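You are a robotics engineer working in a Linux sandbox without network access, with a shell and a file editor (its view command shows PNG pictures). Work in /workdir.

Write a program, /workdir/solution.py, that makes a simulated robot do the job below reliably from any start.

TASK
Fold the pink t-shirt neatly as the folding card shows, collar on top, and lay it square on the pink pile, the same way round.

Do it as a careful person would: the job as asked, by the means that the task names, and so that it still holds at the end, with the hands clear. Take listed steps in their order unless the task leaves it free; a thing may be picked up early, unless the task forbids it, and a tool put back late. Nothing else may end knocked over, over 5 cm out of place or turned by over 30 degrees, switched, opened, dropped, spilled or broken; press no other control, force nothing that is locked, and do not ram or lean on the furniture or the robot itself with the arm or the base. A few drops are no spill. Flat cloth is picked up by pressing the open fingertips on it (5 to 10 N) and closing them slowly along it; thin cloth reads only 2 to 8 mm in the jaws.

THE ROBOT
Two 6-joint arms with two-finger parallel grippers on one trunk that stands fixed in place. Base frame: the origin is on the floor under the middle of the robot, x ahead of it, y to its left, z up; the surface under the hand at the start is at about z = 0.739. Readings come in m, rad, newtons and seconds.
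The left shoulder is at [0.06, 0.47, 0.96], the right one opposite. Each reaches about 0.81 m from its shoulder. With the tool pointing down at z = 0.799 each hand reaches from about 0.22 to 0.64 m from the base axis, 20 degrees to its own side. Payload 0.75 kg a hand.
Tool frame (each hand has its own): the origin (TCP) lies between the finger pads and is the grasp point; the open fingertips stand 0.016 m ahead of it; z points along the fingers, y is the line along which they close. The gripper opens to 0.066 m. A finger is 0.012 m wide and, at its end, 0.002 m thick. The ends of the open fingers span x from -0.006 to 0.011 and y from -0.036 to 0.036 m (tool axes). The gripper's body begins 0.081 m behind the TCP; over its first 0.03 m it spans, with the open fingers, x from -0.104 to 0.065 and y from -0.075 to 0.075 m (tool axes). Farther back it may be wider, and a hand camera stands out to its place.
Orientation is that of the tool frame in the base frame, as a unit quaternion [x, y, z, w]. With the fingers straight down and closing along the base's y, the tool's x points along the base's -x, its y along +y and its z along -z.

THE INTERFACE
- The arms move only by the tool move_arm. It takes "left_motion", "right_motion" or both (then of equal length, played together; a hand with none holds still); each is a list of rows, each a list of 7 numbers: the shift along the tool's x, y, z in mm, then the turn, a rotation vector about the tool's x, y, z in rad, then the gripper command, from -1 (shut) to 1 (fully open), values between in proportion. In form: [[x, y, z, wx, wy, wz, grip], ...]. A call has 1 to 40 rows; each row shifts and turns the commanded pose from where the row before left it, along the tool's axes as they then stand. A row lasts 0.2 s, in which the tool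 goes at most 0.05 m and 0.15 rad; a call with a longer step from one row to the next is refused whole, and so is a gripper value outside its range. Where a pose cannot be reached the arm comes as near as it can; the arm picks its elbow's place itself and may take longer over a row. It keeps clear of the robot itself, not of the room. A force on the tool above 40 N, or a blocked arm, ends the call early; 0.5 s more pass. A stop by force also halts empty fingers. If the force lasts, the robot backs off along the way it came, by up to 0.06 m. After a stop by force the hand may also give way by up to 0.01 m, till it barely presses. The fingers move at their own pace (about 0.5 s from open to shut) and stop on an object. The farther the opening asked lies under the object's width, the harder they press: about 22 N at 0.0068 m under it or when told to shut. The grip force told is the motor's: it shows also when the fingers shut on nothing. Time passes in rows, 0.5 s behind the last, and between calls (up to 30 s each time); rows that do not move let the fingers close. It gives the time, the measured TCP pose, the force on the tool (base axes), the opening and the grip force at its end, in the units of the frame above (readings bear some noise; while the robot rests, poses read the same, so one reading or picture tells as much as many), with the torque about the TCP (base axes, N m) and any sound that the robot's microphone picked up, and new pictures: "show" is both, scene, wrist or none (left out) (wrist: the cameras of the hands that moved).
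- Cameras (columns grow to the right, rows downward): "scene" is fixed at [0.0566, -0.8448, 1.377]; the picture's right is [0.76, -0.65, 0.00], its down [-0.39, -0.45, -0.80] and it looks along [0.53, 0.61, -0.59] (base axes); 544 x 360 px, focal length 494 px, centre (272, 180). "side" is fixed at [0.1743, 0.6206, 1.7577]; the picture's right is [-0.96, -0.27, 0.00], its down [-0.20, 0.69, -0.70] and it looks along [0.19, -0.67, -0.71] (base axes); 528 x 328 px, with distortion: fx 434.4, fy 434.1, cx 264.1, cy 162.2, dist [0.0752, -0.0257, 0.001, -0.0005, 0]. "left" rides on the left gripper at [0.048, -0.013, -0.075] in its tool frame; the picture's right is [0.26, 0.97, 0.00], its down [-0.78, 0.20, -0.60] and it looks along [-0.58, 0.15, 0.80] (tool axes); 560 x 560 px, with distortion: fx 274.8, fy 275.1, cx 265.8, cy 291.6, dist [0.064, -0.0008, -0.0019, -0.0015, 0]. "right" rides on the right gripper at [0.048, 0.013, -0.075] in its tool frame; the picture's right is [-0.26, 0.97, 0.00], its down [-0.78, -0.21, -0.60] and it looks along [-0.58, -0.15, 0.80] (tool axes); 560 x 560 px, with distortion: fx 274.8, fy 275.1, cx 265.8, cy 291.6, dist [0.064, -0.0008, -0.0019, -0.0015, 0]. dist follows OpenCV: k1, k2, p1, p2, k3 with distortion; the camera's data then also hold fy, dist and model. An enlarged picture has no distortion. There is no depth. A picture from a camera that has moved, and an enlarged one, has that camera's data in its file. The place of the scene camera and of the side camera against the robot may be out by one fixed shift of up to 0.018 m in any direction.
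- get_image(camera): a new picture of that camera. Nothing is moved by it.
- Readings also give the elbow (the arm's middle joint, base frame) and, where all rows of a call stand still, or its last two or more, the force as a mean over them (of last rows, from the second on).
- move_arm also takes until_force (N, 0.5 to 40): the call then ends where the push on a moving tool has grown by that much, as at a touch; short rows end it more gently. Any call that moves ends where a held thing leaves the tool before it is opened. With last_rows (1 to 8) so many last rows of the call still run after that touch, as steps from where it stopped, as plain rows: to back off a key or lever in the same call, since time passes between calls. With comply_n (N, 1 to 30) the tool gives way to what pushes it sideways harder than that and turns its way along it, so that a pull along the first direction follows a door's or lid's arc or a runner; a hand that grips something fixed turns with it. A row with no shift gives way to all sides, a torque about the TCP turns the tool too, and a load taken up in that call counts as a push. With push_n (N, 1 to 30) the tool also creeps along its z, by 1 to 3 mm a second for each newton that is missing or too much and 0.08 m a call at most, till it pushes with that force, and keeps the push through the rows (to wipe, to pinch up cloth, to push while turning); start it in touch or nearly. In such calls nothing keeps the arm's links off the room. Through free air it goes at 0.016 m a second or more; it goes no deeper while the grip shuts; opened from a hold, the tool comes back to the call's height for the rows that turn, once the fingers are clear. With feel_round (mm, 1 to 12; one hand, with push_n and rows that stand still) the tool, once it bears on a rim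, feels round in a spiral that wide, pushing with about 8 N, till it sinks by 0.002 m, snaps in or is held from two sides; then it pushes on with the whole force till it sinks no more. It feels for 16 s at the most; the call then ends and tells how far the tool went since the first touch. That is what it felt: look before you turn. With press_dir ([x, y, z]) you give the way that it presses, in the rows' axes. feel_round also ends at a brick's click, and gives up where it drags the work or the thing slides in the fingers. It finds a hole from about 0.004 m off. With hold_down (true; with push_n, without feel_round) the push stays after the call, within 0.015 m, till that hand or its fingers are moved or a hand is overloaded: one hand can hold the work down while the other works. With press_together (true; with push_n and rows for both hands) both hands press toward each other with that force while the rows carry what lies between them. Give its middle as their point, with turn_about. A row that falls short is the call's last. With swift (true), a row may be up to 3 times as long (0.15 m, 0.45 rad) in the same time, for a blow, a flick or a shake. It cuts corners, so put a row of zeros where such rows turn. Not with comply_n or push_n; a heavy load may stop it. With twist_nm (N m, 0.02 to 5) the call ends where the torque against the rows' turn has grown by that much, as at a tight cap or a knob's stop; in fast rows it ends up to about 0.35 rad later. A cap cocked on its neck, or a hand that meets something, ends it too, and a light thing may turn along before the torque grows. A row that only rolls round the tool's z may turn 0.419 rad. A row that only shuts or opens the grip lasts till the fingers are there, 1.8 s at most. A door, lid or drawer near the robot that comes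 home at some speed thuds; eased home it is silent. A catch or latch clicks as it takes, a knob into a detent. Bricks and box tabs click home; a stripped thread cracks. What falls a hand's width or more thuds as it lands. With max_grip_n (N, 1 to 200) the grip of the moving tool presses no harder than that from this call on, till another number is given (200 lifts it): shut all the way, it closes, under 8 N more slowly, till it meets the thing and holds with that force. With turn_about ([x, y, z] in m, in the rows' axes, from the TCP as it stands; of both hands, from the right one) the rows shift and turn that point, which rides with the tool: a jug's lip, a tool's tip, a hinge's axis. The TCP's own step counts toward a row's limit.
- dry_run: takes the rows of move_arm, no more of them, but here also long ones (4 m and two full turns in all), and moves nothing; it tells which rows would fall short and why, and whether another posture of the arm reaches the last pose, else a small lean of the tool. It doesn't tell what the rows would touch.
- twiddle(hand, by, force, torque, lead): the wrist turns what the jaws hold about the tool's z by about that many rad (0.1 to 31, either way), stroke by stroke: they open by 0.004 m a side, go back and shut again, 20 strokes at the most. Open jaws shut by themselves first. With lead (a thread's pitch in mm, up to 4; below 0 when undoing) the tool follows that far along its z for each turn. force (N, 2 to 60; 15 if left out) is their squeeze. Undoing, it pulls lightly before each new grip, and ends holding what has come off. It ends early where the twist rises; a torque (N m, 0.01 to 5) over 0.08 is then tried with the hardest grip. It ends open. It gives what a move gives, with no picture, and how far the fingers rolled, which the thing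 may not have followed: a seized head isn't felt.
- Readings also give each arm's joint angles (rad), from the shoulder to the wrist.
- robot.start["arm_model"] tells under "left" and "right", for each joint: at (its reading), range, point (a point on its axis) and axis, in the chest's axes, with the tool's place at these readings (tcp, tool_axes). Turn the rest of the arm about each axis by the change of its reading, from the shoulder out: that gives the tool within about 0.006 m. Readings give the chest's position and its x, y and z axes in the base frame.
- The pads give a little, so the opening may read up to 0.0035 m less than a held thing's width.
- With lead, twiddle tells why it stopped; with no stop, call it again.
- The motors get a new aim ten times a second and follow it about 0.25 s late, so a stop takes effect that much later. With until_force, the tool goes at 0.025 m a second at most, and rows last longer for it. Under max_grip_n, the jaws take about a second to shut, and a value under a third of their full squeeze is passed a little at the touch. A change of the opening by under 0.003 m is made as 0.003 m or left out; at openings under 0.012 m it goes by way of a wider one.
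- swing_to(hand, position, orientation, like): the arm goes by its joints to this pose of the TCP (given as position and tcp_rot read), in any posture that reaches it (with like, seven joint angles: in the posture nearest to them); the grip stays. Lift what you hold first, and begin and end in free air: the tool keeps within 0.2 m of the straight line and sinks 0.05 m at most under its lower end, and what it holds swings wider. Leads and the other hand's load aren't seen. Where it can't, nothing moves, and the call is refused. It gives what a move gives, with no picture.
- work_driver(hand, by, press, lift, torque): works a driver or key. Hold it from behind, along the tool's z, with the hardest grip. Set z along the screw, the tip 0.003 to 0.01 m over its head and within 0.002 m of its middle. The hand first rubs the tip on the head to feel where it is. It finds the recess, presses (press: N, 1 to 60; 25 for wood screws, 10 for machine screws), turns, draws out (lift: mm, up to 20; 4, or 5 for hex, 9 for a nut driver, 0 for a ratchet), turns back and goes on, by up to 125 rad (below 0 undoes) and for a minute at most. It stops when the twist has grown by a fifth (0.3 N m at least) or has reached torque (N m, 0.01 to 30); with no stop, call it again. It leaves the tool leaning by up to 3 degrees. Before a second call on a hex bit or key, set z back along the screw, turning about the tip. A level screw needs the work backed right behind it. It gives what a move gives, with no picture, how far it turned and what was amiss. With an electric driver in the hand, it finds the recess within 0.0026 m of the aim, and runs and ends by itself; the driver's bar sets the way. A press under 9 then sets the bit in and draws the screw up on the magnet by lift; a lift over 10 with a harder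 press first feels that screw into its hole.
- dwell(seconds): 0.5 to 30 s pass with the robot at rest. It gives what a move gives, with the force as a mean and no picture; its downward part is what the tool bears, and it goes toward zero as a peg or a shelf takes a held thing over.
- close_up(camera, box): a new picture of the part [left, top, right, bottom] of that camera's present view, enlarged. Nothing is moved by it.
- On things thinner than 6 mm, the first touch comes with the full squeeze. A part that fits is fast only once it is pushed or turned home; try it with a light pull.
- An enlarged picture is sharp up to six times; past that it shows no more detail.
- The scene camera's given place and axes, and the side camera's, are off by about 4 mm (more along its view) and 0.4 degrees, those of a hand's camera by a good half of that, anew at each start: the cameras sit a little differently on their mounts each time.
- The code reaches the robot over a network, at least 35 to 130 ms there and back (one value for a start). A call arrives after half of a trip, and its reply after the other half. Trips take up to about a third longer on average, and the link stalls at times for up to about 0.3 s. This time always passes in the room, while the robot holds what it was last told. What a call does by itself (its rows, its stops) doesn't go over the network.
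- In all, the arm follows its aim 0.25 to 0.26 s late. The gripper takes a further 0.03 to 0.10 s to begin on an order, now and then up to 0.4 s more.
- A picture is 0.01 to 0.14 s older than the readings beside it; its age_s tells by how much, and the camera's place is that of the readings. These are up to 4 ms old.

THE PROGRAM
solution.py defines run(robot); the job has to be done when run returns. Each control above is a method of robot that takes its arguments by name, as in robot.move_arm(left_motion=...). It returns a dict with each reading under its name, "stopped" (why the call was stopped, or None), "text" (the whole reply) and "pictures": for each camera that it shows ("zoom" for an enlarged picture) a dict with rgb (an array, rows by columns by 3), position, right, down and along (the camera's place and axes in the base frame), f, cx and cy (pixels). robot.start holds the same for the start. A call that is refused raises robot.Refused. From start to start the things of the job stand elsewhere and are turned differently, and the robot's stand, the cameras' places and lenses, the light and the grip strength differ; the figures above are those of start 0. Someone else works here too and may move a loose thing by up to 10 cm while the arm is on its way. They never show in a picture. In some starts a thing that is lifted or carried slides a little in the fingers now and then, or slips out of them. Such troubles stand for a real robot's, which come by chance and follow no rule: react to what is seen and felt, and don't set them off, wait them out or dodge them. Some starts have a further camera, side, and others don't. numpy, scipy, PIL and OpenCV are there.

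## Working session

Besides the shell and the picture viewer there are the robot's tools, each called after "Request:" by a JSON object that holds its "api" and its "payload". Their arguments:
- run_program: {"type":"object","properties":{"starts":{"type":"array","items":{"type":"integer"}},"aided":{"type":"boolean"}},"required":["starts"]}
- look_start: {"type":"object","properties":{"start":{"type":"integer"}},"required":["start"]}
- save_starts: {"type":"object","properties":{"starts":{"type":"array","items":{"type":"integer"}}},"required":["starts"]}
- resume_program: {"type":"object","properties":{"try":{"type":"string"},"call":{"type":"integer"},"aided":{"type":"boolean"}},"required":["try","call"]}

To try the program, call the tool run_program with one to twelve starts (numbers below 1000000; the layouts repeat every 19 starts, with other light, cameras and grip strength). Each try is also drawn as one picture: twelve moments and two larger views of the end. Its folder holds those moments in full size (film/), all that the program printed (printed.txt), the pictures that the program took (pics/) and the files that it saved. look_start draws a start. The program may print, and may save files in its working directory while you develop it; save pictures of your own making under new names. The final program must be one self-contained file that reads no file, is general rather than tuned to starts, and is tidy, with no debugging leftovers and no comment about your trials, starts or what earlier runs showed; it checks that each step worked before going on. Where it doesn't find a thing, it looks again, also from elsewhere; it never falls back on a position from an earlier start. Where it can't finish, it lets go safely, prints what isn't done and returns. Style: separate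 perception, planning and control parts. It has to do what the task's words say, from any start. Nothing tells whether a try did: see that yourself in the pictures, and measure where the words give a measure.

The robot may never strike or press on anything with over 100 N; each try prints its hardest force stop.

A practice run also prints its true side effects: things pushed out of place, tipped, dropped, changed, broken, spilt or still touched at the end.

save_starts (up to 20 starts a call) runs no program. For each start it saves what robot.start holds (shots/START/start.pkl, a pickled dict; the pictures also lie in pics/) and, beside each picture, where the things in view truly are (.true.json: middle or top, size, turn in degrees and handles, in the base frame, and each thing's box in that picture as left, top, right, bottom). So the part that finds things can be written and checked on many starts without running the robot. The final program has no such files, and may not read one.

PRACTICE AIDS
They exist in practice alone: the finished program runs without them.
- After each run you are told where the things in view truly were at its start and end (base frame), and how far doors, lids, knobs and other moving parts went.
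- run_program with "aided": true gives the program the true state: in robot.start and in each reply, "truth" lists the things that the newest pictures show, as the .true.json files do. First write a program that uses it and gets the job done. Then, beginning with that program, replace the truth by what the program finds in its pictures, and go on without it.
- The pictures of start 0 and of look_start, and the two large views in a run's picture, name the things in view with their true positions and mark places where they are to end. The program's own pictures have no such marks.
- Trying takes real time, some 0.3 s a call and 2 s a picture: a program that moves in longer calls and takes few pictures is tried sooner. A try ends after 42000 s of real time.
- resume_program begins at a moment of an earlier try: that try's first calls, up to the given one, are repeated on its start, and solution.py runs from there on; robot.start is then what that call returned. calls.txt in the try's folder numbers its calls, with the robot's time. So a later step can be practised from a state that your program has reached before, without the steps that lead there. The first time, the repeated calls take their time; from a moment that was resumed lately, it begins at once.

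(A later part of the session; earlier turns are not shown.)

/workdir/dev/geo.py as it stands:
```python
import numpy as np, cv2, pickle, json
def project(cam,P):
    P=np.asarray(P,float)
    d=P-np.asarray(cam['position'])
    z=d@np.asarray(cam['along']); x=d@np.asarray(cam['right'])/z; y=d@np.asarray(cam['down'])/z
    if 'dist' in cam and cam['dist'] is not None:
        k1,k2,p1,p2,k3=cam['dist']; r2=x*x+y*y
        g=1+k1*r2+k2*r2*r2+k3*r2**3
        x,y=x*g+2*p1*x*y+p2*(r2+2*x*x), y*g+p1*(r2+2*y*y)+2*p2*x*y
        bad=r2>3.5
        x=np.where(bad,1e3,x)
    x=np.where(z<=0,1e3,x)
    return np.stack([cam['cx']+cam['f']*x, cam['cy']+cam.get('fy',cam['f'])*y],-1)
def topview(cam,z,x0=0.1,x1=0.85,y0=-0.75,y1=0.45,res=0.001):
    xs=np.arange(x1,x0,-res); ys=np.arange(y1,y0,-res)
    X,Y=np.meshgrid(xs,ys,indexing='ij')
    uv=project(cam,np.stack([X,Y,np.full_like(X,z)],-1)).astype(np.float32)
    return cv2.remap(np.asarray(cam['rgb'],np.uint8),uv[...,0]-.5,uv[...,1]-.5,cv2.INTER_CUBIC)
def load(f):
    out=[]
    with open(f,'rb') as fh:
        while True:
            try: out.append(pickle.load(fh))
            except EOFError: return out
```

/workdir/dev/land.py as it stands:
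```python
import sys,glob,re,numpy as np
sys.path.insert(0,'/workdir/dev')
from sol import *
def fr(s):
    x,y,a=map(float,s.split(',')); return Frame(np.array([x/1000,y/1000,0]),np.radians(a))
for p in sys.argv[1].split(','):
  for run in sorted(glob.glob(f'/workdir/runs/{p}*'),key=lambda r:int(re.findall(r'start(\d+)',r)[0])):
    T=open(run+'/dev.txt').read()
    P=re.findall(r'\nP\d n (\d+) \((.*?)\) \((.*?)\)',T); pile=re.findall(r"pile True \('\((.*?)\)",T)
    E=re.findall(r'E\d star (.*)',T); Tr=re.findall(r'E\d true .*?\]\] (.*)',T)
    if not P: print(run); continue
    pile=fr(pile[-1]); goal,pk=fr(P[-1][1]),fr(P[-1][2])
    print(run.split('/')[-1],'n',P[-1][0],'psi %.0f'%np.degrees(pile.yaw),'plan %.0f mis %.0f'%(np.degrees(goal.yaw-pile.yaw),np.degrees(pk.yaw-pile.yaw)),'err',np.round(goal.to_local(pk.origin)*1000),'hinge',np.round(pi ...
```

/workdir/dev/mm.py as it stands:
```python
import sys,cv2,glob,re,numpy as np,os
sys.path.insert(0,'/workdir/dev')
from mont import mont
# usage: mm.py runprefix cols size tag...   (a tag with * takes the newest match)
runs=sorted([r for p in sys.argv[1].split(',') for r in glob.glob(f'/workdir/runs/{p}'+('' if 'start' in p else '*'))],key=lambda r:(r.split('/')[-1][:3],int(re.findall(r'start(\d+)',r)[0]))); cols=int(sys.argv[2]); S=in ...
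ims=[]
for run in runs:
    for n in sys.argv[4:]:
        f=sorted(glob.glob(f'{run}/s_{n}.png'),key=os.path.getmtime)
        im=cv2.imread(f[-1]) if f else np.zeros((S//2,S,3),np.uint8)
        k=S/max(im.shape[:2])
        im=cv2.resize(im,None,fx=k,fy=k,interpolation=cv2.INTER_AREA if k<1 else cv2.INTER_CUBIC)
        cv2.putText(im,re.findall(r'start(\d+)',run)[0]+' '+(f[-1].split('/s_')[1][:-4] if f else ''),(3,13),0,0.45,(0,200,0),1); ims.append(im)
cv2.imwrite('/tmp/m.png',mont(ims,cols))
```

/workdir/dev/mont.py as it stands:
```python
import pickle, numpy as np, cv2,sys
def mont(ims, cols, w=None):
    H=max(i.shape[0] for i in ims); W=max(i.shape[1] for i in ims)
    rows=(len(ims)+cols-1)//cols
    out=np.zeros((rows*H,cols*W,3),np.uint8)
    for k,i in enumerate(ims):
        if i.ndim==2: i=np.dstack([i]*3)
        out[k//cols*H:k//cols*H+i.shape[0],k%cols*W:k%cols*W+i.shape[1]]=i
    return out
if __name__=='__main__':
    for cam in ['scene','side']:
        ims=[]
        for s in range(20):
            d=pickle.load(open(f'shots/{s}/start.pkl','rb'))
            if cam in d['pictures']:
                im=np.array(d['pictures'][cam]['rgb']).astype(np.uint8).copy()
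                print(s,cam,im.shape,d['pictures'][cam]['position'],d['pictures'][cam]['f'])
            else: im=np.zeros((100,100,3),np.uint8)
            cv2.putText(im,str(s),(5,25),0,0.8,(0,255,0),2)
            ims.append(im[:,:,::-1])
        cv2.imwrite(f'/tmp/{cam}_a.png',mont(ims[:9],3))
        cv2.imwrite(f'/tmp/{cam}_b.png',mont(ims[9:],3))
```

Request:
{"api": "run_program", "payload": {"starts": [1007,1003,2001,2002,2003,2004,2005,2006,2007,2008,2009,2010], "aided": true}}

```text
start 1007: the program ran to its end; ended at 45 s after 36 calls; force stops 0; side effects: none; picture: runs/026_start1007/film.png
truly, at the start (base frame, m): pink t-shirt middle [0.481, 0.065, 0.744], its own corners (two of the hem, then the upper outer ends) [[0.246, -0.031, 0.743], [0.32, 0.261, 0.744], [0.636, 0.263, 0.745], [0.523, -0.183, 0.745]], the middle of its top edge [0.656, 0.02, 0.743], 100% lying open
truly, at the end (base frame, m): pink t-shirt middle [0.462, 0.038, 0.747], its own corners (two of the hem, then the upper outer ends) [[0.23, -0.018, 0.743], [0.344, 0.261, 0.743], [0.647, 0.125, 0.744], [0.495, -0.197, 0.743]], the middle of its top edge [0.574, -0.029, 0.753], 87% lying open; folded pink t-shirt middle [0.414, -0.42, 0.772], turned -107.0 degrees; folded pink t-shirt middle [0.418, -0.417, 0.752], turned -109.0 degrees
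left 0.65 0.58 1.121/16 1.182/17 1.182/16 1.183/24 1.183/22
left 0.65 0.75 1.136/19 1.152/4 1.187/7 1.201/12 1.203/27
left 1.1 0.58 1.100/16 1.161/15 1.180/3 1.197/22 1.197/21
right 0.65 0.58 1.122/14 1.175/16 1.210/4 1.218/21 1.222/4
right 0.65 0.75 1.138/18 1.154/2 1.187/10 1.204/10 1.208/22
right 1.1 0.58 1.094/16 1.154/15 1.192/11 1.220/12 1.227/4

start 1003: the program ran to its end; ended at 46 s after 36 calls; force stops 0; side effects: none; picture: runs/026_start1003/film.png
truly, at the start (base frame, m): pink t-shirt middle [0.415, -0.084, 0.752], its own corners (two of the hem, then the upper outer ends) [[0.203, -0.225, 0.752], [0.217, 0.076, 0.752], [0.527, 0.141, 0.753], [0.505, -0.319, 0.753]], the middle of its top edge [0.595, -0.092, 0.752], 100% lying open; folded pink t-shirt middle [0.409, -0.549, 0.78], turned -123.0 degrees; folded pink t-shirt middle [0.41, -0.544, 0.76], turned -125.0 degrees
truly, at the end (base frame, m): pink t-shirt middle [0.413, -0.092, 0.753], its own corners (two of the hem, then the upper outer ends) [[0.201, -0.225, 0.752], [0.222, 0.076, 0.752], [0.553, 0.087, 0.752], [0.506, -0.317, 0.752]], the middle of its top edge [0.586, -0.09, 0.752], 98% lying open; label feeder middle [0.412, 0.646, 0.787], turned -90.0 degrees
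left 0.65 0.58 1.119/17 1.169/15 1.183/4 1.204/2 1.225/12
left 0.65 0.75 1.131/17 1.154/9 1.183/8 1.194/4 1.196/18
left 1.1 0.58 1.134/16 1.168/4 1.183/4 1.203/3 1.216/4
right 0.65 0.58 1.103/14 1.164/7 1.201/8 1.222/4 1.227/2
right 0.65 0.75 1.134/17 1.157/10 1.189/11 1.204/6 1.211/16
right 1.1 0.58 1.117/16 1.171/12 1.203/15 1.210/4 1.227/9

start 2001: the program ran to its end; ended at 44 s after 36 calls; force stops 0; side effects: none; picture: runs/026_start2001/film.png
truly, at the start (base frame, m): pink t-shirt middle [0.411, 0.066, 0.737], its own corners (two of the hem, then the upper outer ends) [[0.225, -0.107, 0.737], [0.19, 0.192, 0.737], [0.484, 0.307, 0.738], [0.538, -0.151, 0.738]], the middle of its top edge [0.59, 0.087, 0.736], 100% lying open; folded pink t-shirt middle [0.38, -0.455, 0.765], turned -99.0 degrees; folded pink t-shirt middle [0.385, -0.451, 0.745], turned -101.0 degrees
truly, at the end (base frame, m): pink t-shirt middle [0.411, 0.066, 0.737], its own corners (two of the hem, then the upper outer ends) [[0.225, -0.107, 0.737], [0.19, 0.192, 0.737], [0.484, 0.307, 0.738], [0.538, -0.151, 0.738]], the middle of its top edge [0.59, 0.087, 0.736], 100% lying open; folded pink t-shirt middle [0.38, -0.455, 0.765], turned -99.0 degrees; folded pink t-shirt middle [0.385, -0.451, 0.745], turned -101.0 degrees; folding card middle [0.636, -0.406, 0.867], turned -87.0 degrees
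left 0.65 0.58 1.117/16 1.162/3 1.183/3 1.206/9 1.222/15
left 0.65 0.75 1.138/18 1.157/2 1.185/3 1.208/8 1.220/3
left 1.1 0.58 1.107/16 1.154/3 1.190/17 1.206/2 1.223/2
right 0.65 0.58 1.100/15 1.162/16 1.197/16 1.210/3 1.227/9
right 0.65 0.75 1.134/18 1.157/12 1.183/5 1.203/2 1.216/3
right 1.1 0.58 1.096/17 1.155/17 1.182/9 1.210/9 1.227/16

start 2002: the program ran to its end; ended at 46 s after 36 calls; force stops 0; side effects: none; picture: runs/026_start2002/film.png
truly, at the start (base frame, m): pink t-shirt middle [0.496, 0.0, 0.74], its own corners (two of the hem, then the upper outer ends) [[0.319, -0.183, 0.739], [0.269, 0.114, 0.74], [0.557, 0.244, 0.741], [0.634, -0.21, 0.741]], the middle of its top edge [0.673, 0.03, 0.739], 100% lying open; folded pink t-shirt middle [0.452, -0.401, 0.768], turned -68.0 degrees; folded pink t-shirt middle [0.454, -0.391, 0.748], turned -71.0 degrees
truly, at the end (base frame, m): pink t-shirt middle [0.468, 0.02, 0.745], its own corners (two of the hem, then the upper outer ends) [[0.323, -0.183, 0.74], [0.262, 0.112, 0.739], [0.577, 0.215, 0.74], [0.624, -0.048, 0.739]], the middle of its top edge [0.499, 0.085, 0.76], 76% lying open; folded pink t-shirt middle [0.452, -0.401, 0.768], turned -68.0 degrees; folded pink t-shirt middle [0.454, -0.391, 0.748], turned -71.0 degrees
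left 0.65 0.58 1.122/17 1.140/4 1.183/17 1.199/4 1.218/7
left 0.65 0.75 1.141/18 1.166/12 1.187/4 1.206/3 1.218/4
left 1.1 0.58 1.105/16 1.175/16 1.213/15 1.223/3 1.230/5
right 0.65 0.58 1.108/15 1.168/15 1.187/5 1.204/3 1.225/16
right 0.65 0.75 1.134/17 1.157/14 1.187/4 1.199/4 1.210/5
right 1.1 0.58 1.091/16 1.127/5 1.157/4 1.196/15 1.215/13

start 2003: the program ran to its end; ended at 45 s after 36 calls; force stops 0; side effects: none; picture: runs/026_start2003/film.png
truly, at the start (base frame, m): pink t-shirt middle [0.471, 0.095, 0.748], its own corners (two of the hem, then the upper outer ends) [[0.258, -0.044, 0.747], [0.275, 0.257, 0.748], [0.585, 0.319, 0.748], [0.559, -0.141, 0.748]], the middle of its top edge [0.651, 0.085, 0.747], 100% lying open; folded pink t-shirt middle [0.409, -0.334, 0.776], turned -98.0 degrees; folded pink t-shirt middle [0.414, -0.331, 0.755], turned -101.0 degrees
truly, at the end (base frame, m): pink t-shirt middle [0.451, 0.066, 0.749], its own corners (two of the hem, then the upper outer ends) [[0.217, -0.022, 0.747], [0.302, 0.266, 0.748], [0.622, 0.241, 0.747], [0.502, -0.172, 0.749]], the middle of its top edge [0.569, 0.024, 0.747], 97% lying open; folded pink t-shirt middle [0.409, -0.334, 0.776], turned -98.0 degrees; folded pink t-shirt middle [0.414, -0.331, 0.755], turned -101.0 degrees
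left 0.65 0.58 1.126/16 1.173/7 1.204/9 1.218/3 1.230/7
left 0.65 0.75 1.138/18 1.152/2 1.182/3 1.201/8 1.203/17
left 1.1 0.58 1.115/16 1.159/4 1.187/11 1.208/9 1.227/14
right 0.65 0.58 1.110/14 1.168/12 1.201/5 1.213/12 1.225/14
right 0.65 0.75 1.131/16 1.143/3 1.183/12 1.197/13 1.203/9
right 1.1 0.58 1.087/16 1.155/16 1.183/12 1.210/16 1.227/15

start 2004: the program ran to its end; ended at 45 s after 36 calls; force stops 0; side effects: none; picture: runs/026_start2004/film.png
truly, at the start (base frame, m): pink t-shirt middle [0.426, -0.003, 0.745], its own corners (two of the hem, then the upper outer ends) [[0.238, -0.174, 0.745], [0.206, 0.125, 0.745], [0.502, 0.237, 0.746], [0.551, -0.221, 0.746]], the middle of its top edge [0.605, 0.016, 0.744], 100% lying open; folded pink t-shirt middle [0.409, -0.4, 0.773], turned -87.0 degrees; folded pink t-shirt middle [0.414, -0.395, 0.753], turned -89.0 degrees
truly, at the end (base frame, m): pink t-shirt middle [0.418, -0.027, 0.748], its own corners (two of the hem, then the upper outer ends) [[0.225, -0.172, 0.745], [0.224, 0.13, 0.745], [0.549, 0.155, 0.751], [0.541, -0.23, 0.747]], the middle of its top edge [0.5, -0.068, 0.757], 86% lying open; folded pink t-shirt middle [0.409, -0.4, 0.773], turned -87.0 degrees; folded pink t-shirt middle [0.414, -0.395, 0.753], turned -89.0 degrees
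left 0.65 0.58 1.110/14 1.169/15 1.190/4 1.216/11 1.223/8
left 0.65 0.75 1.129/17 1.150/15 1.182/13 1.201/18 1.204/15
left 1.1 0.58 1.117/15 1.162/6 1.201/15 1.220/4 1.230/3
right 0.65 0.58 1.103/16 1.152/2 1.190/11 1.203/5 1.223/15
right 0.65 0.75 1.143/18 1.154/2 1.189/11 1.206/10 1.213/14
right 1.1 0.58 1.094/14 1.164/17 1.183/4 1.206/4 1.232/16

start 2005: the program ran to its end; ended at 44 s after 36 calls; force stops 0; side effects: none; picture: runs/026_start2005/film.png
truly, at the start (base frame, m): pink t-shirt middle [0.406, 0.042, 0.749], its own corners (two of the hem, then the upper outer ends) [[0.203, -0.111, 0.748], [0.199, 0.19, 0.749], [0.504, 0.274, 0.749], [0.51, -0.187, 0.749]], the middle of its top edge [0.586, 0.045, 0.748], 100% lying open; folded pink t-shirt middle [0.379, -0.407, 0.777], turned -87.0 degrees; folded pink t-shirt middle [0.385, -0.401, 0.756], turned -90.0 degrees
truly, at the end (base frame, m): pink t-shirt middle [0.402, 0.035, 0.749], its own corners (two of the hem, then the upper outer ends) [[0.196, -0.109, 0.748], [0.204, 0.192, 0.749], [0.517, 0.256, 0.748], [0.497, -0.193, 0.748]], the middle of its top edge [0.574, 0.024, 0.748], 100% lying open; folded pink t-shirt middle [0.379, -0.407, 0.777], turned -87.0 degrees; folded pink t-shirt middle [0.385, -0.401, 0.756], turned -90.0 degrees
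left 0.65 0.58 1.101/13 1.157/9 1.190/3 1.199/23 1.203/9
left 0.65 0.75 1.140/14 1.157/9 1.189/9 1.196/18 1.199/12
left 1.1 0.58 1.103/14 1.150/5 1.189/13 1.208/3 1.220/3
right 0.65 0.58 1.119/8 1.166/4 1.190/3 1.225/12 1.229/4
right 0.65 0.75 1.136/17 1.148/3 1.183/9 1.206/9 1.211/18
right 1.1 0.58 1.103/16 1.164/11 1.189/3 1.218/15 1.232/14

start 2006: the program ran to its end; ended at 43 s after 36 calls; force stops 0; side effects: none; picture: runs/026_start2006/film.png
truly, at the start (base frame, m): pink t-shirt middle [0.418, 0.121, 0.732], its own corners (two of the hem, then the upper outer ends) [[0.237, -0.058, 0.732], [0.194, 0.24, 0.732], [0.485, 0.363, 0.733], [0.551, -0.093, 0.733]], the middle of its top edge [0.597, 0.146, 0.732], 100% lying open; folded pink t-shirt middle [0.374, -0.339, 0.761], turned -59.0 degrees; folded pink t-shirt middle [0.374, -0.332, 0.74], turned -61.0 degrees
truly, at the end (base frame, m): pink t-shirt middle [0.418, 0.121, 0.732], its own corners (two of the hem, then the upper outer ends) [[0.237, -0.058, 0.732], [0.194, 0.24, 0.732], [0.485, 0.363, 0.733], [0.551, -0.093, 0.733]], the middle of its top edge [0.597, 0.146, 0.732], 100% lying open; folded pink t-shirt middle [0.374, -0.339, 0.761], turned -59.0 degrees; folded pink t-shirt middle [0.374, -0.332, 0.74], turned -61.0 degrees; folding card middle [0.649, -0.389, 0.863], turned -86.0 degrees
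left 0.65 0.58 1.110/16 1.155/4 1.190/8 1.213/5 1.225/10
left 0.65 0.75 1.129/17 1.152/13 1.173/3 1.199/12 1.215/14
left 1.1 0.58 1.114/16 1.154/2 1.185/9 1.199/5 1.216/4
right 0.65 0.58 1.098/17 1.154/10 1.185/14 1.203/4 1.216/4
right 0.65 0.75 1.134/17 1.152/13 1.176/2 1.197/6 1.216/15
right 1.1 0.58 1.110/11 1.147/3 1.185/9 1.196/2 1.213/9

start 2007: the program ran to its end; ended at 44 s after 36 calls; force stops 0; side effects: none; picture: runs/026_start2007/film.png
truly, at the start (base frame, m): pink t-shirt middle [0.465, 0.091, 0.743], its own corners (two of the hem, then the upper outer ends) [[0.286, -0.089, 0.743], [0.239, 0.208, 0.743], [0.529, 0.334, 0.744], [0.6, -0.121, 0.744]], the middle of its top edge [0.643, 0.119, 0.742], 100% lying open; folded pink t-shirt middle [0.405, -0.286, 0.771], turned -89.0 degrees; folded pink t-shirt middle [0.41, -0.281, 0.751], turned -92.0 degrees
truly, at the end (base frame, m): pink t-shirt middle [0.455, 0.074, 0.744], its own corners (two of the hem, then the upper outer ends) [[0.255, -0.081, 0.742], [0.251, 0.22, 0.743], [0.561, 0.295, 0.743], [0.585, -0.117, 0.742]], the middle of its top edge [0.626, 0.065, 0.744], 98% lying open; folded pink t-shirt middle [0.405, -0.286, 0.771], turned -89.0 degrees; folded pink t-shirt middle [0.411, -0.281, 0.751], turned -91.0 degrees
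left 0.65 0.58 1.127/6 1.154/3 1.180/2 1.208/6 1.213/10
left 0.65 0.75 1.131/12 1.150/3 1.175/3 1.197/9 1.210/11
left 1.1 0.58 1.080/14 1.148/9 1.183/2 1.206/12 1.216/15
right 0.65 0.58 1.077/15 1.152/17 1.189/17 1.213/13 1.229/15
right 0.65 0.75 1.133/18 1.140/2 1.175/11 1.190/5 1.206/17
right 1.1 0.58 1.087/15 1.136/2 1.175/17 1.196/14 1.208/11

start 2008: the program ran to its end; ended at 44 s after 36 calls; force stops 0; side effects: none; picture: runs/026_start2008/film.png
truly, at the start (base frame, m): pink t-shirt middle [0.405, -0.122, 0.737], its own corners (two of the hem, then the upper outer ends) [[0.182, -0.243, 0.737], [0.223, 0.055, 0.737], [0.537, 0.092, 0.738], [0.474, -0.364, 0.738]], the middle of its top edge [0.584, -0.147, 0.736], 100% lying open; folded pink t-shirt middle [0.34, -0.482, 0.765], turned -109.0 degrees; folded pink t-shirt middle [0.344, -0.479, 0.745], turned -112.0 degrees; folding card middle [0.684, -0.601, 0.867], turned -91.0 degrees
truly, at the end (base frame, m): pink t-shirt middle [0.405, -0.122, 0.737], its own corners (two of the hem, then the upper outer ends) [[0.182, -0.243, 0.737], [0.223, 0.055, 0.737], [0.537, 0.092, 0.738], [0.474, -0.364, 0.738]], the middle of its top edge [0.584, -0.147, 0.736], 100% lying open; folded pink t-shirt middle [0.34, -0.482, 0.765], turned -109.0 degrees; folded pink t-shirt middle [0.344, -0.479, 0.745], turned -112.0 degrees; label feeder middle [0.455, 0.61, 0.772], turned -96.0 degrees
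left 0.65 0.58 1.098/17 1.147/3 1.173/3 1.203/16 1.216/14
left 0.65 0.75 1.126/19 1.134/3 1.171/11 1.196/16 1.215/15
left 1.1 0.58 1.082/17 1.157/17 1.173/5 1.199/16 1.211/4
right 0.65 0.58 1.141/16 1.187/10 1.196/3 1.196/27 1.197/36
right 0.65 0.75 1.138/18 1.155/2 1.180/4 1.201/2 1.213/19
right 1.1 0.58 1.082/17 1.136/7 1.182/7 1.203/17 1.218/10

start 2009: the program ran to its end; ended at 47 s after 36 calls; force stops 0; side effects: none; picture: runs/026_start2009/film.png
truly, at the start (base frame, m): pink t-shirt middle [0.431, -0.045, 0.744], its own corners (two of the hem, then the upper outer ends) [[0.232, -0.204, 0.744], [0.22, 0.097, 0.744], [0.522, 0.189, 0.745], [0.541, -0.271, 0.745]], the middle of its top edge [0.611, -0.038, 0.744], 100% lying open
truly, at the end (base frame, m): pink t-shirt middle [0.428, -0.046, 0.745], its own corners (two of the hem, then the upper outer ends) [[0.231, -0.204, 0.744], [0.222, 0.097, 0.744], [0.528, 0.18, 0.744], [0.544, -0.265, 0.744]], the middle of its top edge [0.598, -0.03, 0.744], 100% lying open; folded pink t-shirt middle [0.388, -0.437, 0.772], turned -74.0 degrees; folded pink t-shirt middle [0.391, -0.427, 0.752], turned -76.0 degrees
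left 0.65 0.58 1.077/14 1.168/15 1.182/3 1.199/3 1.218/12
left 0.65 0.75 1.134/17 1.150/3 1.173/3 1.203/12 1.211/17
left 1.1 0.58 1.134/15 1.166/2 1.190/3 1.210/2 1.222/4
right 0.65 0.58 1.127/14 1.180/1 1.190/3 1.210/11 1.213/4
right 0.65 0.75 1.134/17 1.159/15 1.192/7 1.210/3 1.216/10
right 1.1 0.58 1.086/15 1.154/15 1.173/2 1.197/15 1.210/13

start 2010: the program ran to its end; ended at 42 s after 36 calls; force stops 0; side effects: none; picture: runs/026_start2010/film.png
truly, at the start (base frame, m): pink t-shirt middle [0.415, -0.084, 0.732], its own corners (two of the hem, then the upper outer ends) [[0.203, -0.225, 0.732], [0.217, 0.076, 0.733], [0.527, 0.141, 0.733], [0.505, -0.319, 0.733]], the middle of its top edge [0.595, -0.092, 0.732], 100% lying open; folded pink t-shirt middle [0.409, -0.549, 0.761], turned -123.0 degrees; folded pink t-shirt middle [0.41, -0.544, 0.74], turned -125.0 degrees
truly, at the end (base frame, m): pink t-shirt middle [0.415, -0.084, 0.732], its own corners (two of the hem, then the upper outer ends) [[0.203, -0.225, 0.732], [0.217, 0.076, 0.733], [0.527, 0.141, 0.733], [0.505, -0.319, 0.733]], the middle of its top edge [0.595, -0.092, 0.732], 100% lying open; label feeder middle [0.412, 0.646, 0.768], turned -90.0 degrees
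left 0.65 0.58 1.094/16 1.147/15 1.187/17 1.204/4 1.215/7
left 0.65 0.75 1.133/16 1.141/3 1.173/9 1.196/10 1.210/5
left 1.1 0.58 1.101/14 1.140/3 1.175/11 1.210/16 1.222/6
right 0.65 0.58 1.105/15 1.154/3 1.180/3 1.208/13 1.222/5
right 0.65 0.75 1.136/16 1.157/6 1.178/2 1.201/6 1.216/10
right 1.1 0.58 1.112/15 1.150/3 1.182/13 1.197/3 1.211/6
```

```bash
cd /workdir && python3 dev/land.py 020,021,025 | cut -c1-200; python3 dev/mm.py 020_start1,021_start1,025_start1008 4 340 'P?' Prel E1 El; cat /tmp/t.py
```

```text
020_start0 n 114 psi -17 plan -0 mis 2 err [-8.  1.] hinge [ -5. 113.] | [-0.  2.] 2.1 [17. 22.] ([[93, 45], [75, -52], [13, 42], [2, -30], [88, -3]], 42)
020_start1 n 128 psi -19 plan 16 mis 20 err [-11.   0.] hinge [-41. 125.] | [-14.   9.] 16.2 [22. 16.] ([[82, 61], [87, -27], [-4, 42], [2, -47], [74, 28]], 43)
020_start2 n 138 psi 3 plan -1 mis 1 err [ 2. -0.] hinge [  7. 112.] | [-1.  4.] 6.2 [23. 24.] ([[92, 68], [82, -57], [18, 34], [12, -25], [88, 14]], 43)
020_start5 n 128 psi -26 plan 1 mis 2 err [-7. 12.] hinge [ -8. 124.] | [-9.  7.] 4.6 [ 8. 14.] ([[81, 66], [74, -29], [12, 48], [-3, -33], [78, 16]], 33)
020_start6 n 128 psi -10 plan -0 mis 1 err [-2.  7.] hinge [ -1. 118.] | [-2.  3.] 0.1 [13. 22.] ([[93, 37], [70, -55], [18, 38], [2, -39], [88, -3]], 40)
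020_start8 n 110 psi -9 plan -0 mis 1 err [-4.  3.] hinge [ -3. 114.] | [1. 2.] 5.6 [21. 24.] ([[87, 32], [77, -56], [13, 46], [9, -31], [89, -4]], 44)
020_start9 n 123 psi 3 plan -0 mis 2 err [-1. -4.] hinge [  3. 107.] | [-0.  5.] 4.9 [16. 22.] ([[83, 54], [80, -58], [12, 33], [8, -39], [86, -1]], 49)
020_start10 n 127 psi 3 plan -0 mis 3 err [1. 1.] hinge [  6. 112.] | [-4.  4.] 3.5 [14. 18.] ([[93, 57], [80, -44], [14, 37], [10, -36], [86, 4]], 33)
020_start11 n 117 psi 30 plan -14 mis -16 err [5. 1.] hinge [ 33. 124.] | [-5. 14.] -1.0 [16. 18.] ([[84, 36], [69, -43], [17, 44], [3, -33], [84, 6]], 35)
020_start12 n 124 psi 0 plan -0 mis -1 err [ 2. -1.] hinge [  2. 111.] | [-12.   4.] 4.7 [13. 10.] ([[86, 57], [74, -41], [11, 41], [-18, -45], [79, 6]], 39)
020_start14 n 128 psi 16 plan -0 mis 1 err [-0.  2.] hinge [  1. 114.] | [-2.  6.] 4.2 [12. 22.] ([[94, 45], [82, -52], [20, 37], [19, -36], [89, 5]], 37)
020_start15 n 139 psi -33 plan 0 mis 1 err [-1.  2.] hinge [  1. 113.] | [-5.  3.] 5.7 [18. 18.] ([[74, 59], [72, -51], [6, 33], [7, -30], [78, 4]], 37)
021_start1 n 129 psi -19 plan 8 mis 9 err [-5.  2.] hinge [-20. 121.] | [-12.   4.] 7.5 [11. 12.] ([[84, 60], [78, -41], [6, 47], [-2, -46], [78, 13]], 34)
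021_start2 n 135 psi 3 plan -1 mis 0 err [3. 1.] hinge [  7. 114.] | [-1.  2.] 2.7 [17. 24.] ([[94, 36], [87, -46], [19, 40], [19, -36], [88, -4]], 42)
021_start3 n 125 psi 6 plan -0 mis 0 err [ 1. -3.] hinge [  2. 108.] | [-6.  0.] 4.1 [19. 16.] ([[93, 37], [85, -59], [16, 33], [0, -42], [85, -1]], 37)
021_start4 n 125 psi -21 plan 2 mis 5 err [-3.  1.] hinge [ -2. 114.] | [-2.  0.] 3.3 [17. 22.] ([[90, 61], [81, -57], [19, 38], [1, -33], [86, 2]], 39)
021_start6 n 126 psi -10 plan -0 mis 1 err [-4. -1.] hinge [ -2. 110.] | [-5.  4.] 2.0 [19. 20.] ([[99, 44], [88, -63], [19, 35], [0, -38], [85, -2]], 39)
021_start7 n 129 psi 21 plan -0 mis 0 err [4. 5.] hinge [  4. 115.] | [-1. -2.] 2.4 [15. 22.] ([[85, 28], [81, -39], [21, 41], [4, -39], [90, -4]], 38)
021_start9 n 123 psi 3 plan -0 mis -0 err [-2.  4.] hinge [ -2. 115.] | [-8.  3.] 4.0 [11. 16.] ([[85, 60], [76, -33], [8, 59], [-5, -31], [82, 20]], 35)
021_start11 n 116 psi 30 plan -14 mis -14 err [ 7. -4.] hinge [ 36. 119.] | [-9.  4.] 0.3 [19. 12.] ([[96, 29], [74, -57], [16, 32], [-1, -51], [82, -4]], 39)
021_start13 n 132 psi -20 plan 0 mis 0 err [-2.  2.] hinge [ -1. 114.] | [-2.  1.] 2.0 [10. 24.] ([[86, 44], [78, -44], [17, 42], [18, -36], [84, 1]], 39)
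021_start16 n 135 psi 24 plan -0 mis -0 err [4. 1.] hinge [  3. 111.] | [-1. -3.] 0.2 [19. 22.] ([[98, 40], [78, -56], [22, 34], [15, -49], [89, -12]], 32)
021_start17 n 130 psi -20 plan -0 mis 2 err [-4. -4.] hinge [  0. 108.] | [-4.  6.] 7.3 [21. 22.] ([[90, 50], [74, -59], [18, 27], [3, -49], [83, -6]], 41)
021_start18 n 125 psi 28 plan -0 mis -1 err [ 5. -3.] hinge [  5. 108.] | [-4.  4.] 5.5 [ 9. 20.] ([[92, 37], [87, -39], [14, 42], [4, -54], [87, 7]], 35)
025_start1000 n 119 psi 0 plan -0 mis -0 err [ 3. -2.] hinge [  3. 109.] | [-10.   8.] 3.0 [11. 12.] 
025_start1002 n 129 psi 16 plan -0 mis 1 err [2. 3.] hinge [  3. 114.] | [1. 3.] 3.0 [11. 24.] 
025_start1003 n 129 psi -33 plan -0 mis 0 err [-5.  5.] hinge [ -4. 115.] | [-4.  3.] 2.8 [10. 18.] 
025_start1005 n 121 psi -20 plan -0 mis 0 err [-4. -4.] hinge [ -2. 108.] | [-6.  7.] 4.1 [17. 18.] 
/workdir/runs/025_start1007
025_start1008 n 127 psi -19 plan 8 mis 7 err [-8. -1.] hinge [-26. 117.] | [-18.  10.] 4.7 [10. 11.] 
025_start1009 n 126 psi 3 plan -1 mis 0 err [1. 6.] hinge [  6. 118.] | [-1.  5.] 3.3 [14. 22.] 
025_start1012 n 130 psi -26 plan 4 mis 4 err [-6.  2.] hinge [-17. 118.] | [-6.  3.] -0.3 [11. 16.] 
025_start1015 n 107 psi -9 plan -0 mis -0 err [-3.  4.] hinge [ -1. 115.] | [2. 7.] 2.1 [15. 26.] 
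025_start1016 n 119 psi 3 plan -0 mis 2 err [1. 4.] hinge [  5. 115.] | [7. 7.] 1.3 [17. 30.] 
025_start1017 n 135 psi 3 plan -0 mis -1 err [3. 2.] hinge [  3. 112.] | [-9.  2.] 1.4 [ 7. 14.] 
025_start1018 n 118 psi 30 plan -14 mis -15 err [ 6. -4.] hinge [ 33. 120.] | [-12.   2.] 2.3 [19. 10.] 
import sys,pickle,glob; sys.path.insert(0,'/workdir/dev')
from sol import *
C=pickle.load(open('/workdir/dev/cards.pkl','rb'))
st=pickle.load(open('/workdir/shots/0/start.pkl','rb')); M=ArmModel(st,'right')
print(M.points, np.linalg.norm(np.diff(M.points,axis=0),axis=1), M.limits)
for k in sorted(C):
    P=C[k]['folded pink t-shirt']; c=C[k].get('folding card')
    pile=Frame(np.r_[P['centre'][:2],0.782],np.radians(P['yaw']+90)); far=(c['centre'][0]-0.0965-0.008) if c else 0.7
    g=beside(pile,1,M,0.74,0.2,far); g2=beside(pile,1,M,0.74,0.2,1.0); g3=beside(pile,1,M,0.74,0.0,far)
    p=packet_pinch(M,g,1,0); pose=p.pose(M,g); out=["spare %.3f th %.3f lean %.2f"%(spare_reach(M,g,1),p.thickness,np.arcsin(pose.R[:,2]@g.direction(1,0)))]
    for th,b in ((0.006,0.026),(0.010,0.026),(0.016,0.025),(0.022,0.023)):
        p=Pinch((0.006,FOLD),(0,1),b,th); pose=p.pose(M,g); out.append('%.2f/%.0f'%(np.arcsin(pose.R[:,2]@g.direction(1,0)),M.strain(pose)*1000))
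    print(k,np.round(pile.origin[:2],3),round(np.degrees(pile.yaw)),'far %.3f'%far,'mis',[round(np.degrees(x.yaw-pile.yaw)) for x in (g,g2,g3)],out)
```

View /tmp/m.png

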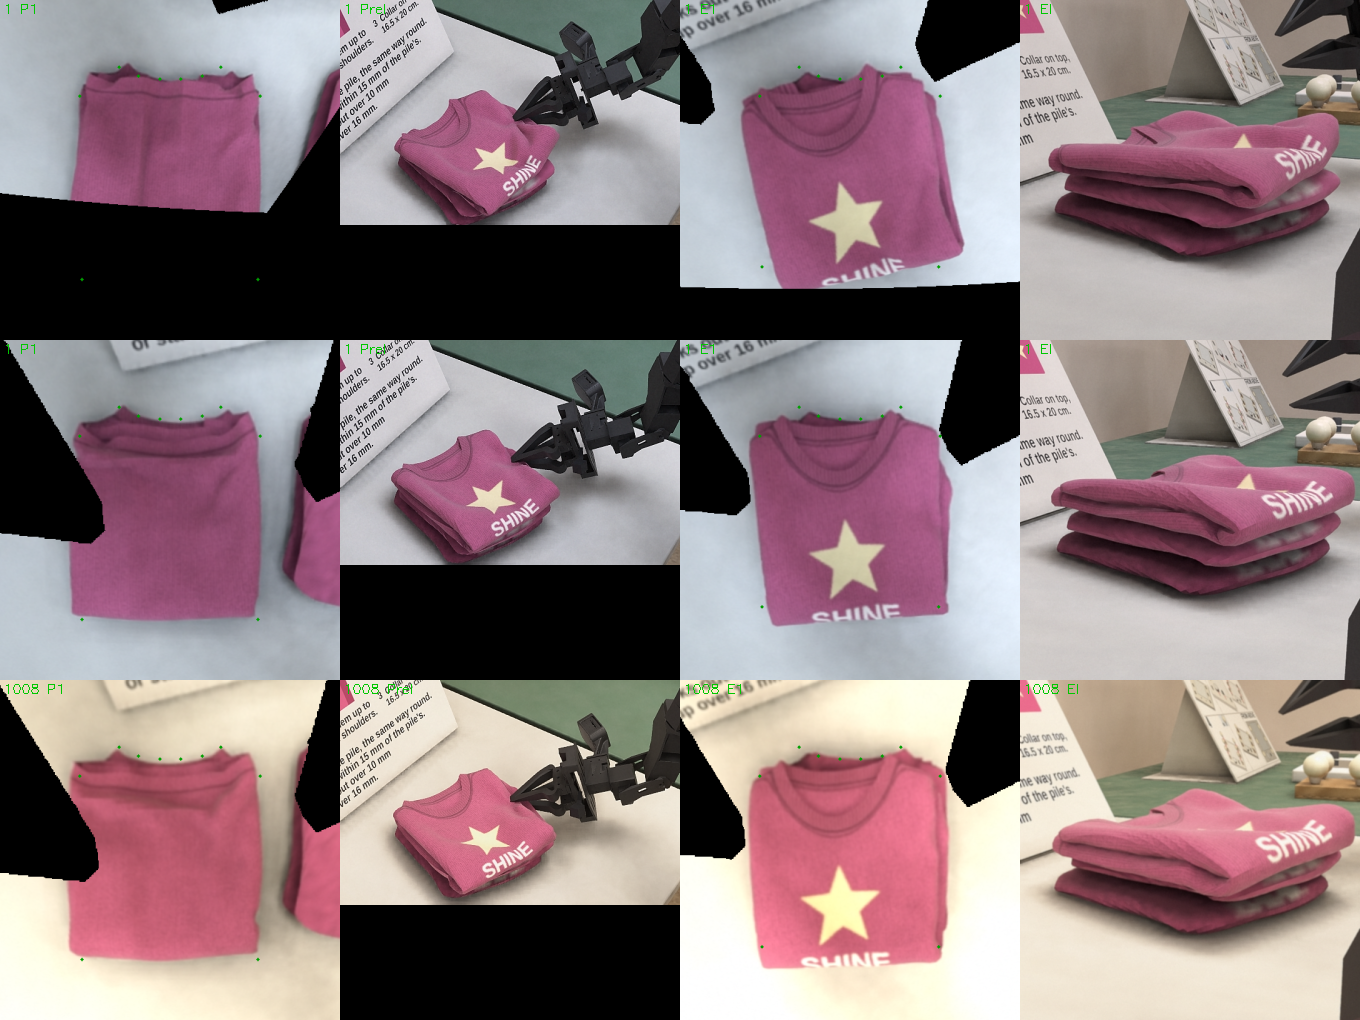

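```bash
cd /workdir && python3 /tmp/t.py | tail -19 | cut -c1-170; grep -n "P1 n" -A14 runs/025_start1008/dev.txt | cut -c1-200; grep -n "== P" -A14 runs/025_start1008/dev.txt | cut -c1-200
```

```text
0 [ 0.414 -0.42 ] -17 far 0.607 mis [0, 0, 0] ['spare 0.052 th 0.015 lean 0.18', '-0.00/0', '-0.00/0', '0.18/0', '0.42/0']
1 [ 0.5   -0.379] -19 far 0.671 mis [3, 3, 3] ['spare -0.041 th 0.008 lean 0.64', '0.56/0', '0.72/0', '0.80/14', '0.80/36']
2 [ 0.327 -0.517] 3 far 0.574 mis [0, 0, 0] ['spare 0.248 th 0.021 lean -0.00', '-0.00/0', '-0.00/0', '-0.00/0', '-0.00/0']
3 [ 0.379 -0.537] 7 far 0.582 mis [0, 0, 0] ['spare 0.237 th 0.021 lean -0.00', '-0.00/0', '-0.00/0', '-0.00/0', '-0.00/0']
4 [ 0.405 -0.519] -21 far 0.607 mis [0, 0, 0] ['spare 0.098 th 0.021 lean -0.00', '-0.00/0', '-0.00/0', '-0.00/0', '-0.00/0']
5 [ 0.406 -0.392] -25 far 0.619 mis [2, 0, 2] ['spare 0.024 th 0.011 lean 0.32', '0.04/0', '0.24/0', '0.54/0', '0.80/0']
6 [ 0.38  -0.455] -9 far 0.531 mis [0, 0, 0] ['spare 0.125 th 0.021 lean 0.00', '0.00/0', '0.00/0', '0.00/0', '0.00/0']
7 [ 0.403 -0.452] 22 far 0.615 mis [0, 0, 0] ['spare 0.226 th 0.021 lean 0.00', '0.00/0', '0.00/0', '0.00/0', '0.00/0']
8 [ 0.409 -0.335] -8 far 0.637 mis [0, 0, 0] ['spare 0.025 th 0.012 lean 0.26', '0.02/0', '0.18/0', '0.44/0', '0.68/0']
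9 [ 0.409 -0.4  ] 3 far 0.596 mis [0, 0, 0] ['spare 0.108 th 0.021 lean -0.00', '-0.00/0', '-0.00/0', '-0.00/0', '-0.00/0']
10 [ 0.379 -0.407] 3 far 0.593 mis [0, 0, 0] ['spare 0.133 th 0.021 lean -0.00', '-0.00/0', '-0.00/0', '-0.00/0', '-0.00/0']
11 [ 0.374 -0.339] 31 far 0.544 mis [-17, -17, 0] ['spare 0.104 th 0.021 lean -0.00', '-0.00/0', '-0.00/0', '-0.00/0', '-0.00/0']
12 [ 0.405 -0.286] 1 far 0.646 mis [0, 0, 0] ['spare 0.016 th 0.010 lean 0.26', '0.10/0', '0.24/0', '0.48/0', '0.70/0']
13 [ 0.34  -0.482] -19 far 0.580 mis [0, 0, 0] ['spare 0.142 th 0.021 lean -0.00', '-0.00/0', '-0.00/0', '-0.00/0', '-0.00/0']
14 [ 0.388 -0.437] 16 far 0.555 mis [0, 0, 0] ['spare 0.199 th 0.021 lean 0.00', '-0.00/0', '-0.00/0', '0.00/0', '-0.00/0']
15 [ 0.409 -0.549] -33 far 0.671 mis [0, 0, 0] ['spare 0.066 th 0.018 lean 0.10', '0.00/0', '0.00/0', '0.04/0', '0.26/0']
16 [ 0.453 -0.518] 25 far 0.679 mis [0, 0, 0] ['spare 0.249 th 0.021 lean 0.00', '0.00/0', '-0.00/0', '0.00/0', '0.00/0']
17 [ 0.413 -0.388] -19 far 0.619 mis [0, 0, 0] ['spare 0.028 th 0.012 lean 0.28', '-0.00/0', '0.18/0', '0.46/0', '0.70/0']
18 [ 0.416 -0.388] 29 far 0.612 mis [-3, -3, 0] ['spare 0.180 th 0.021 lean -0.00', '0.00/0', '0.00/0', '0.00/0', '0.00/0']
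151:P1 n 127 (548,-176,-11.5) (540,-175,-12.5) 0.65 [11.  6.] None -270:95 -270:75 -270:94 u203:390 u196:380 u200:383
152-[128] move 1s t=187.9 | r [ 516 -396 1007] e[-3.7 -3.9 -8.1] F[15  1  3] o63.5 
153-[129] get_ 1s t=None right
154-pile True ('(507,-377,-19.4)', np.float64(0.042), np.float64(0.673))
155-[130] move 1s t=190.8 | r [ 556 -101  791] e[-6.6  0.8 -1. ] F[-10 -11   2] o63.5 
156-[131] move 5s t=191.9 | r [ 559 -100  763] e[-3.5  1.1 -3.4] F[-10 -10   3] o36.4 
157-[132] move 8s t=192.7 | r [561 -98 764] e[-1.5  3.7 -2.7] F[-7 -7  2] o36.4 
158-[133] move 9s t=193.6 | r [ 565 -102  763] e[ 2.3 -0.5 -2.9] F[3 4 0] o36.4 
159-[134] move 11s t=194.8 | r [ 567 -103  745] e[ 3.9 -1.6  2.9] F[2 3 8] o36.0 
160-[135] move 39s t=197.5 | r [ 563 -110  747] e[3.6 5.7 8.8] F[7 9 4] o8.1 
161-[136] move 93s t=204.6 | r [ 490 -446  794] e[-0.1 11.4 -2.1] F[-3  3  4] o6.8 
162-[137] clos 2s t=None scene
163-release (540,-175,-12.5) None
164-[138] move 11s t=205.9 | r [ 487 -460  803] e[ 0.9  9.5 -0.7] F[ 3 -1 -6] o30.1 
165-[139] move 7s t=207.5 | r [ 471 -499  870] e[-1.1  8.3 -6.3] F[ 3 -1 -4] o30.1 
134:== P
135-[114] move 2s t=165.6 | l [ 330  204 1007] e[-0.3  3.8 -1.5] F[ 5 -5  1] o66.1 
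136-[115] move 2s t=169.7 | r [ 518 -392 1011] e[-2.   0.1 -4.7] F[-12  -2  -4] o63.5 
137-[116] get_ 1s t=None right
138-pile True ('(507,-378,-19.5)', np.float64(0.042), np.float64(0.673))
139-[117] move 2s t=172.7 | r [446   8 938] e[-1.2  2.5 -0.7] F[-6 -9 -1] o63.5 
140-slide (487,7,2.7) (548,-176,-11.5)
141-[118] move 1s t=175.0 | r [471   1 796] e[-1.6  4.9 -2.1] F[0 0 3] o63.5 
142-[119] move 9s t=176.4 | r [471   1 746] e[-1.5  4.2  0.2] F[1 3 5] o63.7 
143-[120] move 14s t=177.2 | r [471   1 745] e[-1.2  4.3  0.9] F[2 3 5] o63.7 
144-[121] move 15s t=178.1 | r [471   1 745] e[-1.1  4.5  2.3] F[2 3 6] o63.7 
145-[122] move 35s t=180.3 | r [495 -85 746] e[-6.2  8.2  2.6] F[-5 -2  2] o63.5 
146-[123] move 14s t=181.2 | r [497 -85 744] e[-5.   8.6  5. ] F[3 5 7] o63.5 
147-[124] move 31s t=183.0 | r [ 525 -169  745] e[-5.6 13.7  5.6] F[7 7 4] o63.5 
148-[125] move 15s t=184.3 | r [ 524 -181  792] e[-7.2  1.9 -7.6] F[ 0  1 -4] o63.5 
```

```bash
cd /workdir && grep -l PUTBACK runs/*/dev.txt; grep -h "^E[0-9] true" runs/021_*/dev.txt runs/020_*/dev.txt | cut -c1-90; python3 - <<'E'
import sys; sys.path.insert(0,'/workdir/dev')
from geo import load
L=load('/workdir/runs/021_start1/log.pkl')
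for n,kw,r in L[::-1]:
    t=[x for x in (r.get('truth') or []) if 'shirt' in x['name']]
    if len(t)==3: 
        for x in t: print(x)
        break
E
```

```text
runs/011_start1/dev.txt
runs/011_start12/dev.txt
runs/011_start17/dev.txt
runs/011_start2/dev.txt
runs/011_start3/dev.txt
runs/011_start4/dev.txt
runs/011_start7/dev.txt
runs/025_start1007/dev.txt
E1 true [[-93, -87], [68, -79], [80, 90], [-107, 74]] ([[84, 60], [78, -41], [6, 47], [-2,
E1 true [[-86, 86], [-98, -84], [59, -92], [98, 70]] ([[96, 29], [74, -57], [16, 32], [-1,
E1 true [[-93, -83], [76, -86], [82, 83], [-90, 77]] ([[86, 44], [78, -44], [17, 42], [18,
E1 true [[-87, 77], [-94, -83], [73, -96], [96, 71]] ([[98, 40], [78, -56], [22, 34], [15,
E1 true [[-94, -90], [68, -92], [92, 81], [-89, 80]] ([[90, 50], [74, -59], [18, 27], [3, 
E1 true [[-94, 76], [-87, -85], [79, -79], [88, 79]] ([[92, 37], [87, -39], [14, 42], [4, 
E1 true [[-89, 79], [-86, -79], [75, -88], [97, 75]] ([[94, 36], [87, -46], [19, 40], [19,
E1 true [[-88, 80], [-93, -86], [69, -91], [96, 73]] ([[93, 37], [85, -59], [16, 33], [0, 
E1 true [[-90, -89], [78, -83], [86, 93], [-95, 82]] ([[90, 61], [81, -57], [19, 38], [1, 
E1 true [[-88, -87], [77, -101], [97, 74], [-90, 80]] ([[99, 44], [88, -63], [19, 35], [0,
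E1 true [[-89, 75], [-95, -83], [77, -88], [81, 81]] ([[85, 28], [81, -39], [21, 41], [4, 
E1 true [[-102, 91], [-96, -68], [71, -66], [83, 97]] ([[85, 60], [76, -33], [8, 59], [-5,
E1 true [[-90, -83], [76, -87], [80, 83], [-89, 74]] ([[93, 45], [75, -52], [13, 42], [2, 
E1 true [[-68, -105], [89, -60], [66, 99], [-115, 60]] ([[82, 61], [87, -27], [-4, 42], [2
E1 true [[-91, 89], [-85, -92], [80, -79], [88, 87]] ([[93, 57], [80, -44], [14, 37], [10,
E1 true [[-94, 94], [-99, -77], [71, -79], [80, 91]] ([[84, 36], [69, -43], [17, 44], [3, 
E1 true [[-97, 79], [-96, -84], [64, -89], [78, 85]] ([[86, 57], [74, -41], [11, 41], [-18
E1 true [[-92, 82], [-85, -90], [80, -79], [90, 85]] ([[94, 45], [82, -52], [20, 37], [19,
E1 true [[-91, -98], [76, -81], [75, 90], [-97, 84]] ([[74, 59], [72, -51], [6, 33], [7, -
E1 true [[-88, 96], [-85, -84], [74, -75], [87, 97]] ([[92, 68], [82, -57], [18, 34], [12,
E1 true [[-103, -68], [69, -69], [69, 102], [-103, 91]] ([[81, 66], [74, -29], [12, 48], [
E1 true [[-95, -78], [72, -87], [82, 82], [-88, 89]] ([[93, 37], [70, -55], [18, 38], [2, 
E1 true [[-91, -85], [72, -90], [84, 82], [-91, 74]] ([[87, 32], [77, -56], [13, 46], [9, 
E1 true [[-96, 83], [-76, -96], [75, -87], [82, 85]] ([[83, 54], [80, -58], [12, 33], [8, 
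{'name': 'pink t-shirt', 'centre': [0.483, -0.378, 0.794], 'corners': [[0.383, -0.434, 0.799], [0.538, -0.479, 0.801], [0.604, -0.323, 0.788], [0.422, -0.277, 0.794]], 'top_z': 0.815, 'own_corners': [[0.598, -0.353, 0.789], [0.559, -0.446, 0.791], [0.52, -0.34, 0.791], [0.482, -0.425, 0.8]], 'lies_open': 0.27, 'neck': [0.577, -0.395, 0.79]}
{'name': 'folded pink t-shirt', 'centre': [0.499, -0.382, 0.771], 'size': [0.18, 0.199, 0.02], 'yaw': -109.0, 'tilt': 0, 'foot_top_z': [0.761, 0.781]}
{'name': 'folded pink t-shirt', 'centre': [0.502, -0.379, 0.751], 'size': [0.18, 0.199, 0.02], 'yaw': -111.0, 'tilt': 0, 'foot_top_z': [0.738, 0.763]}
```

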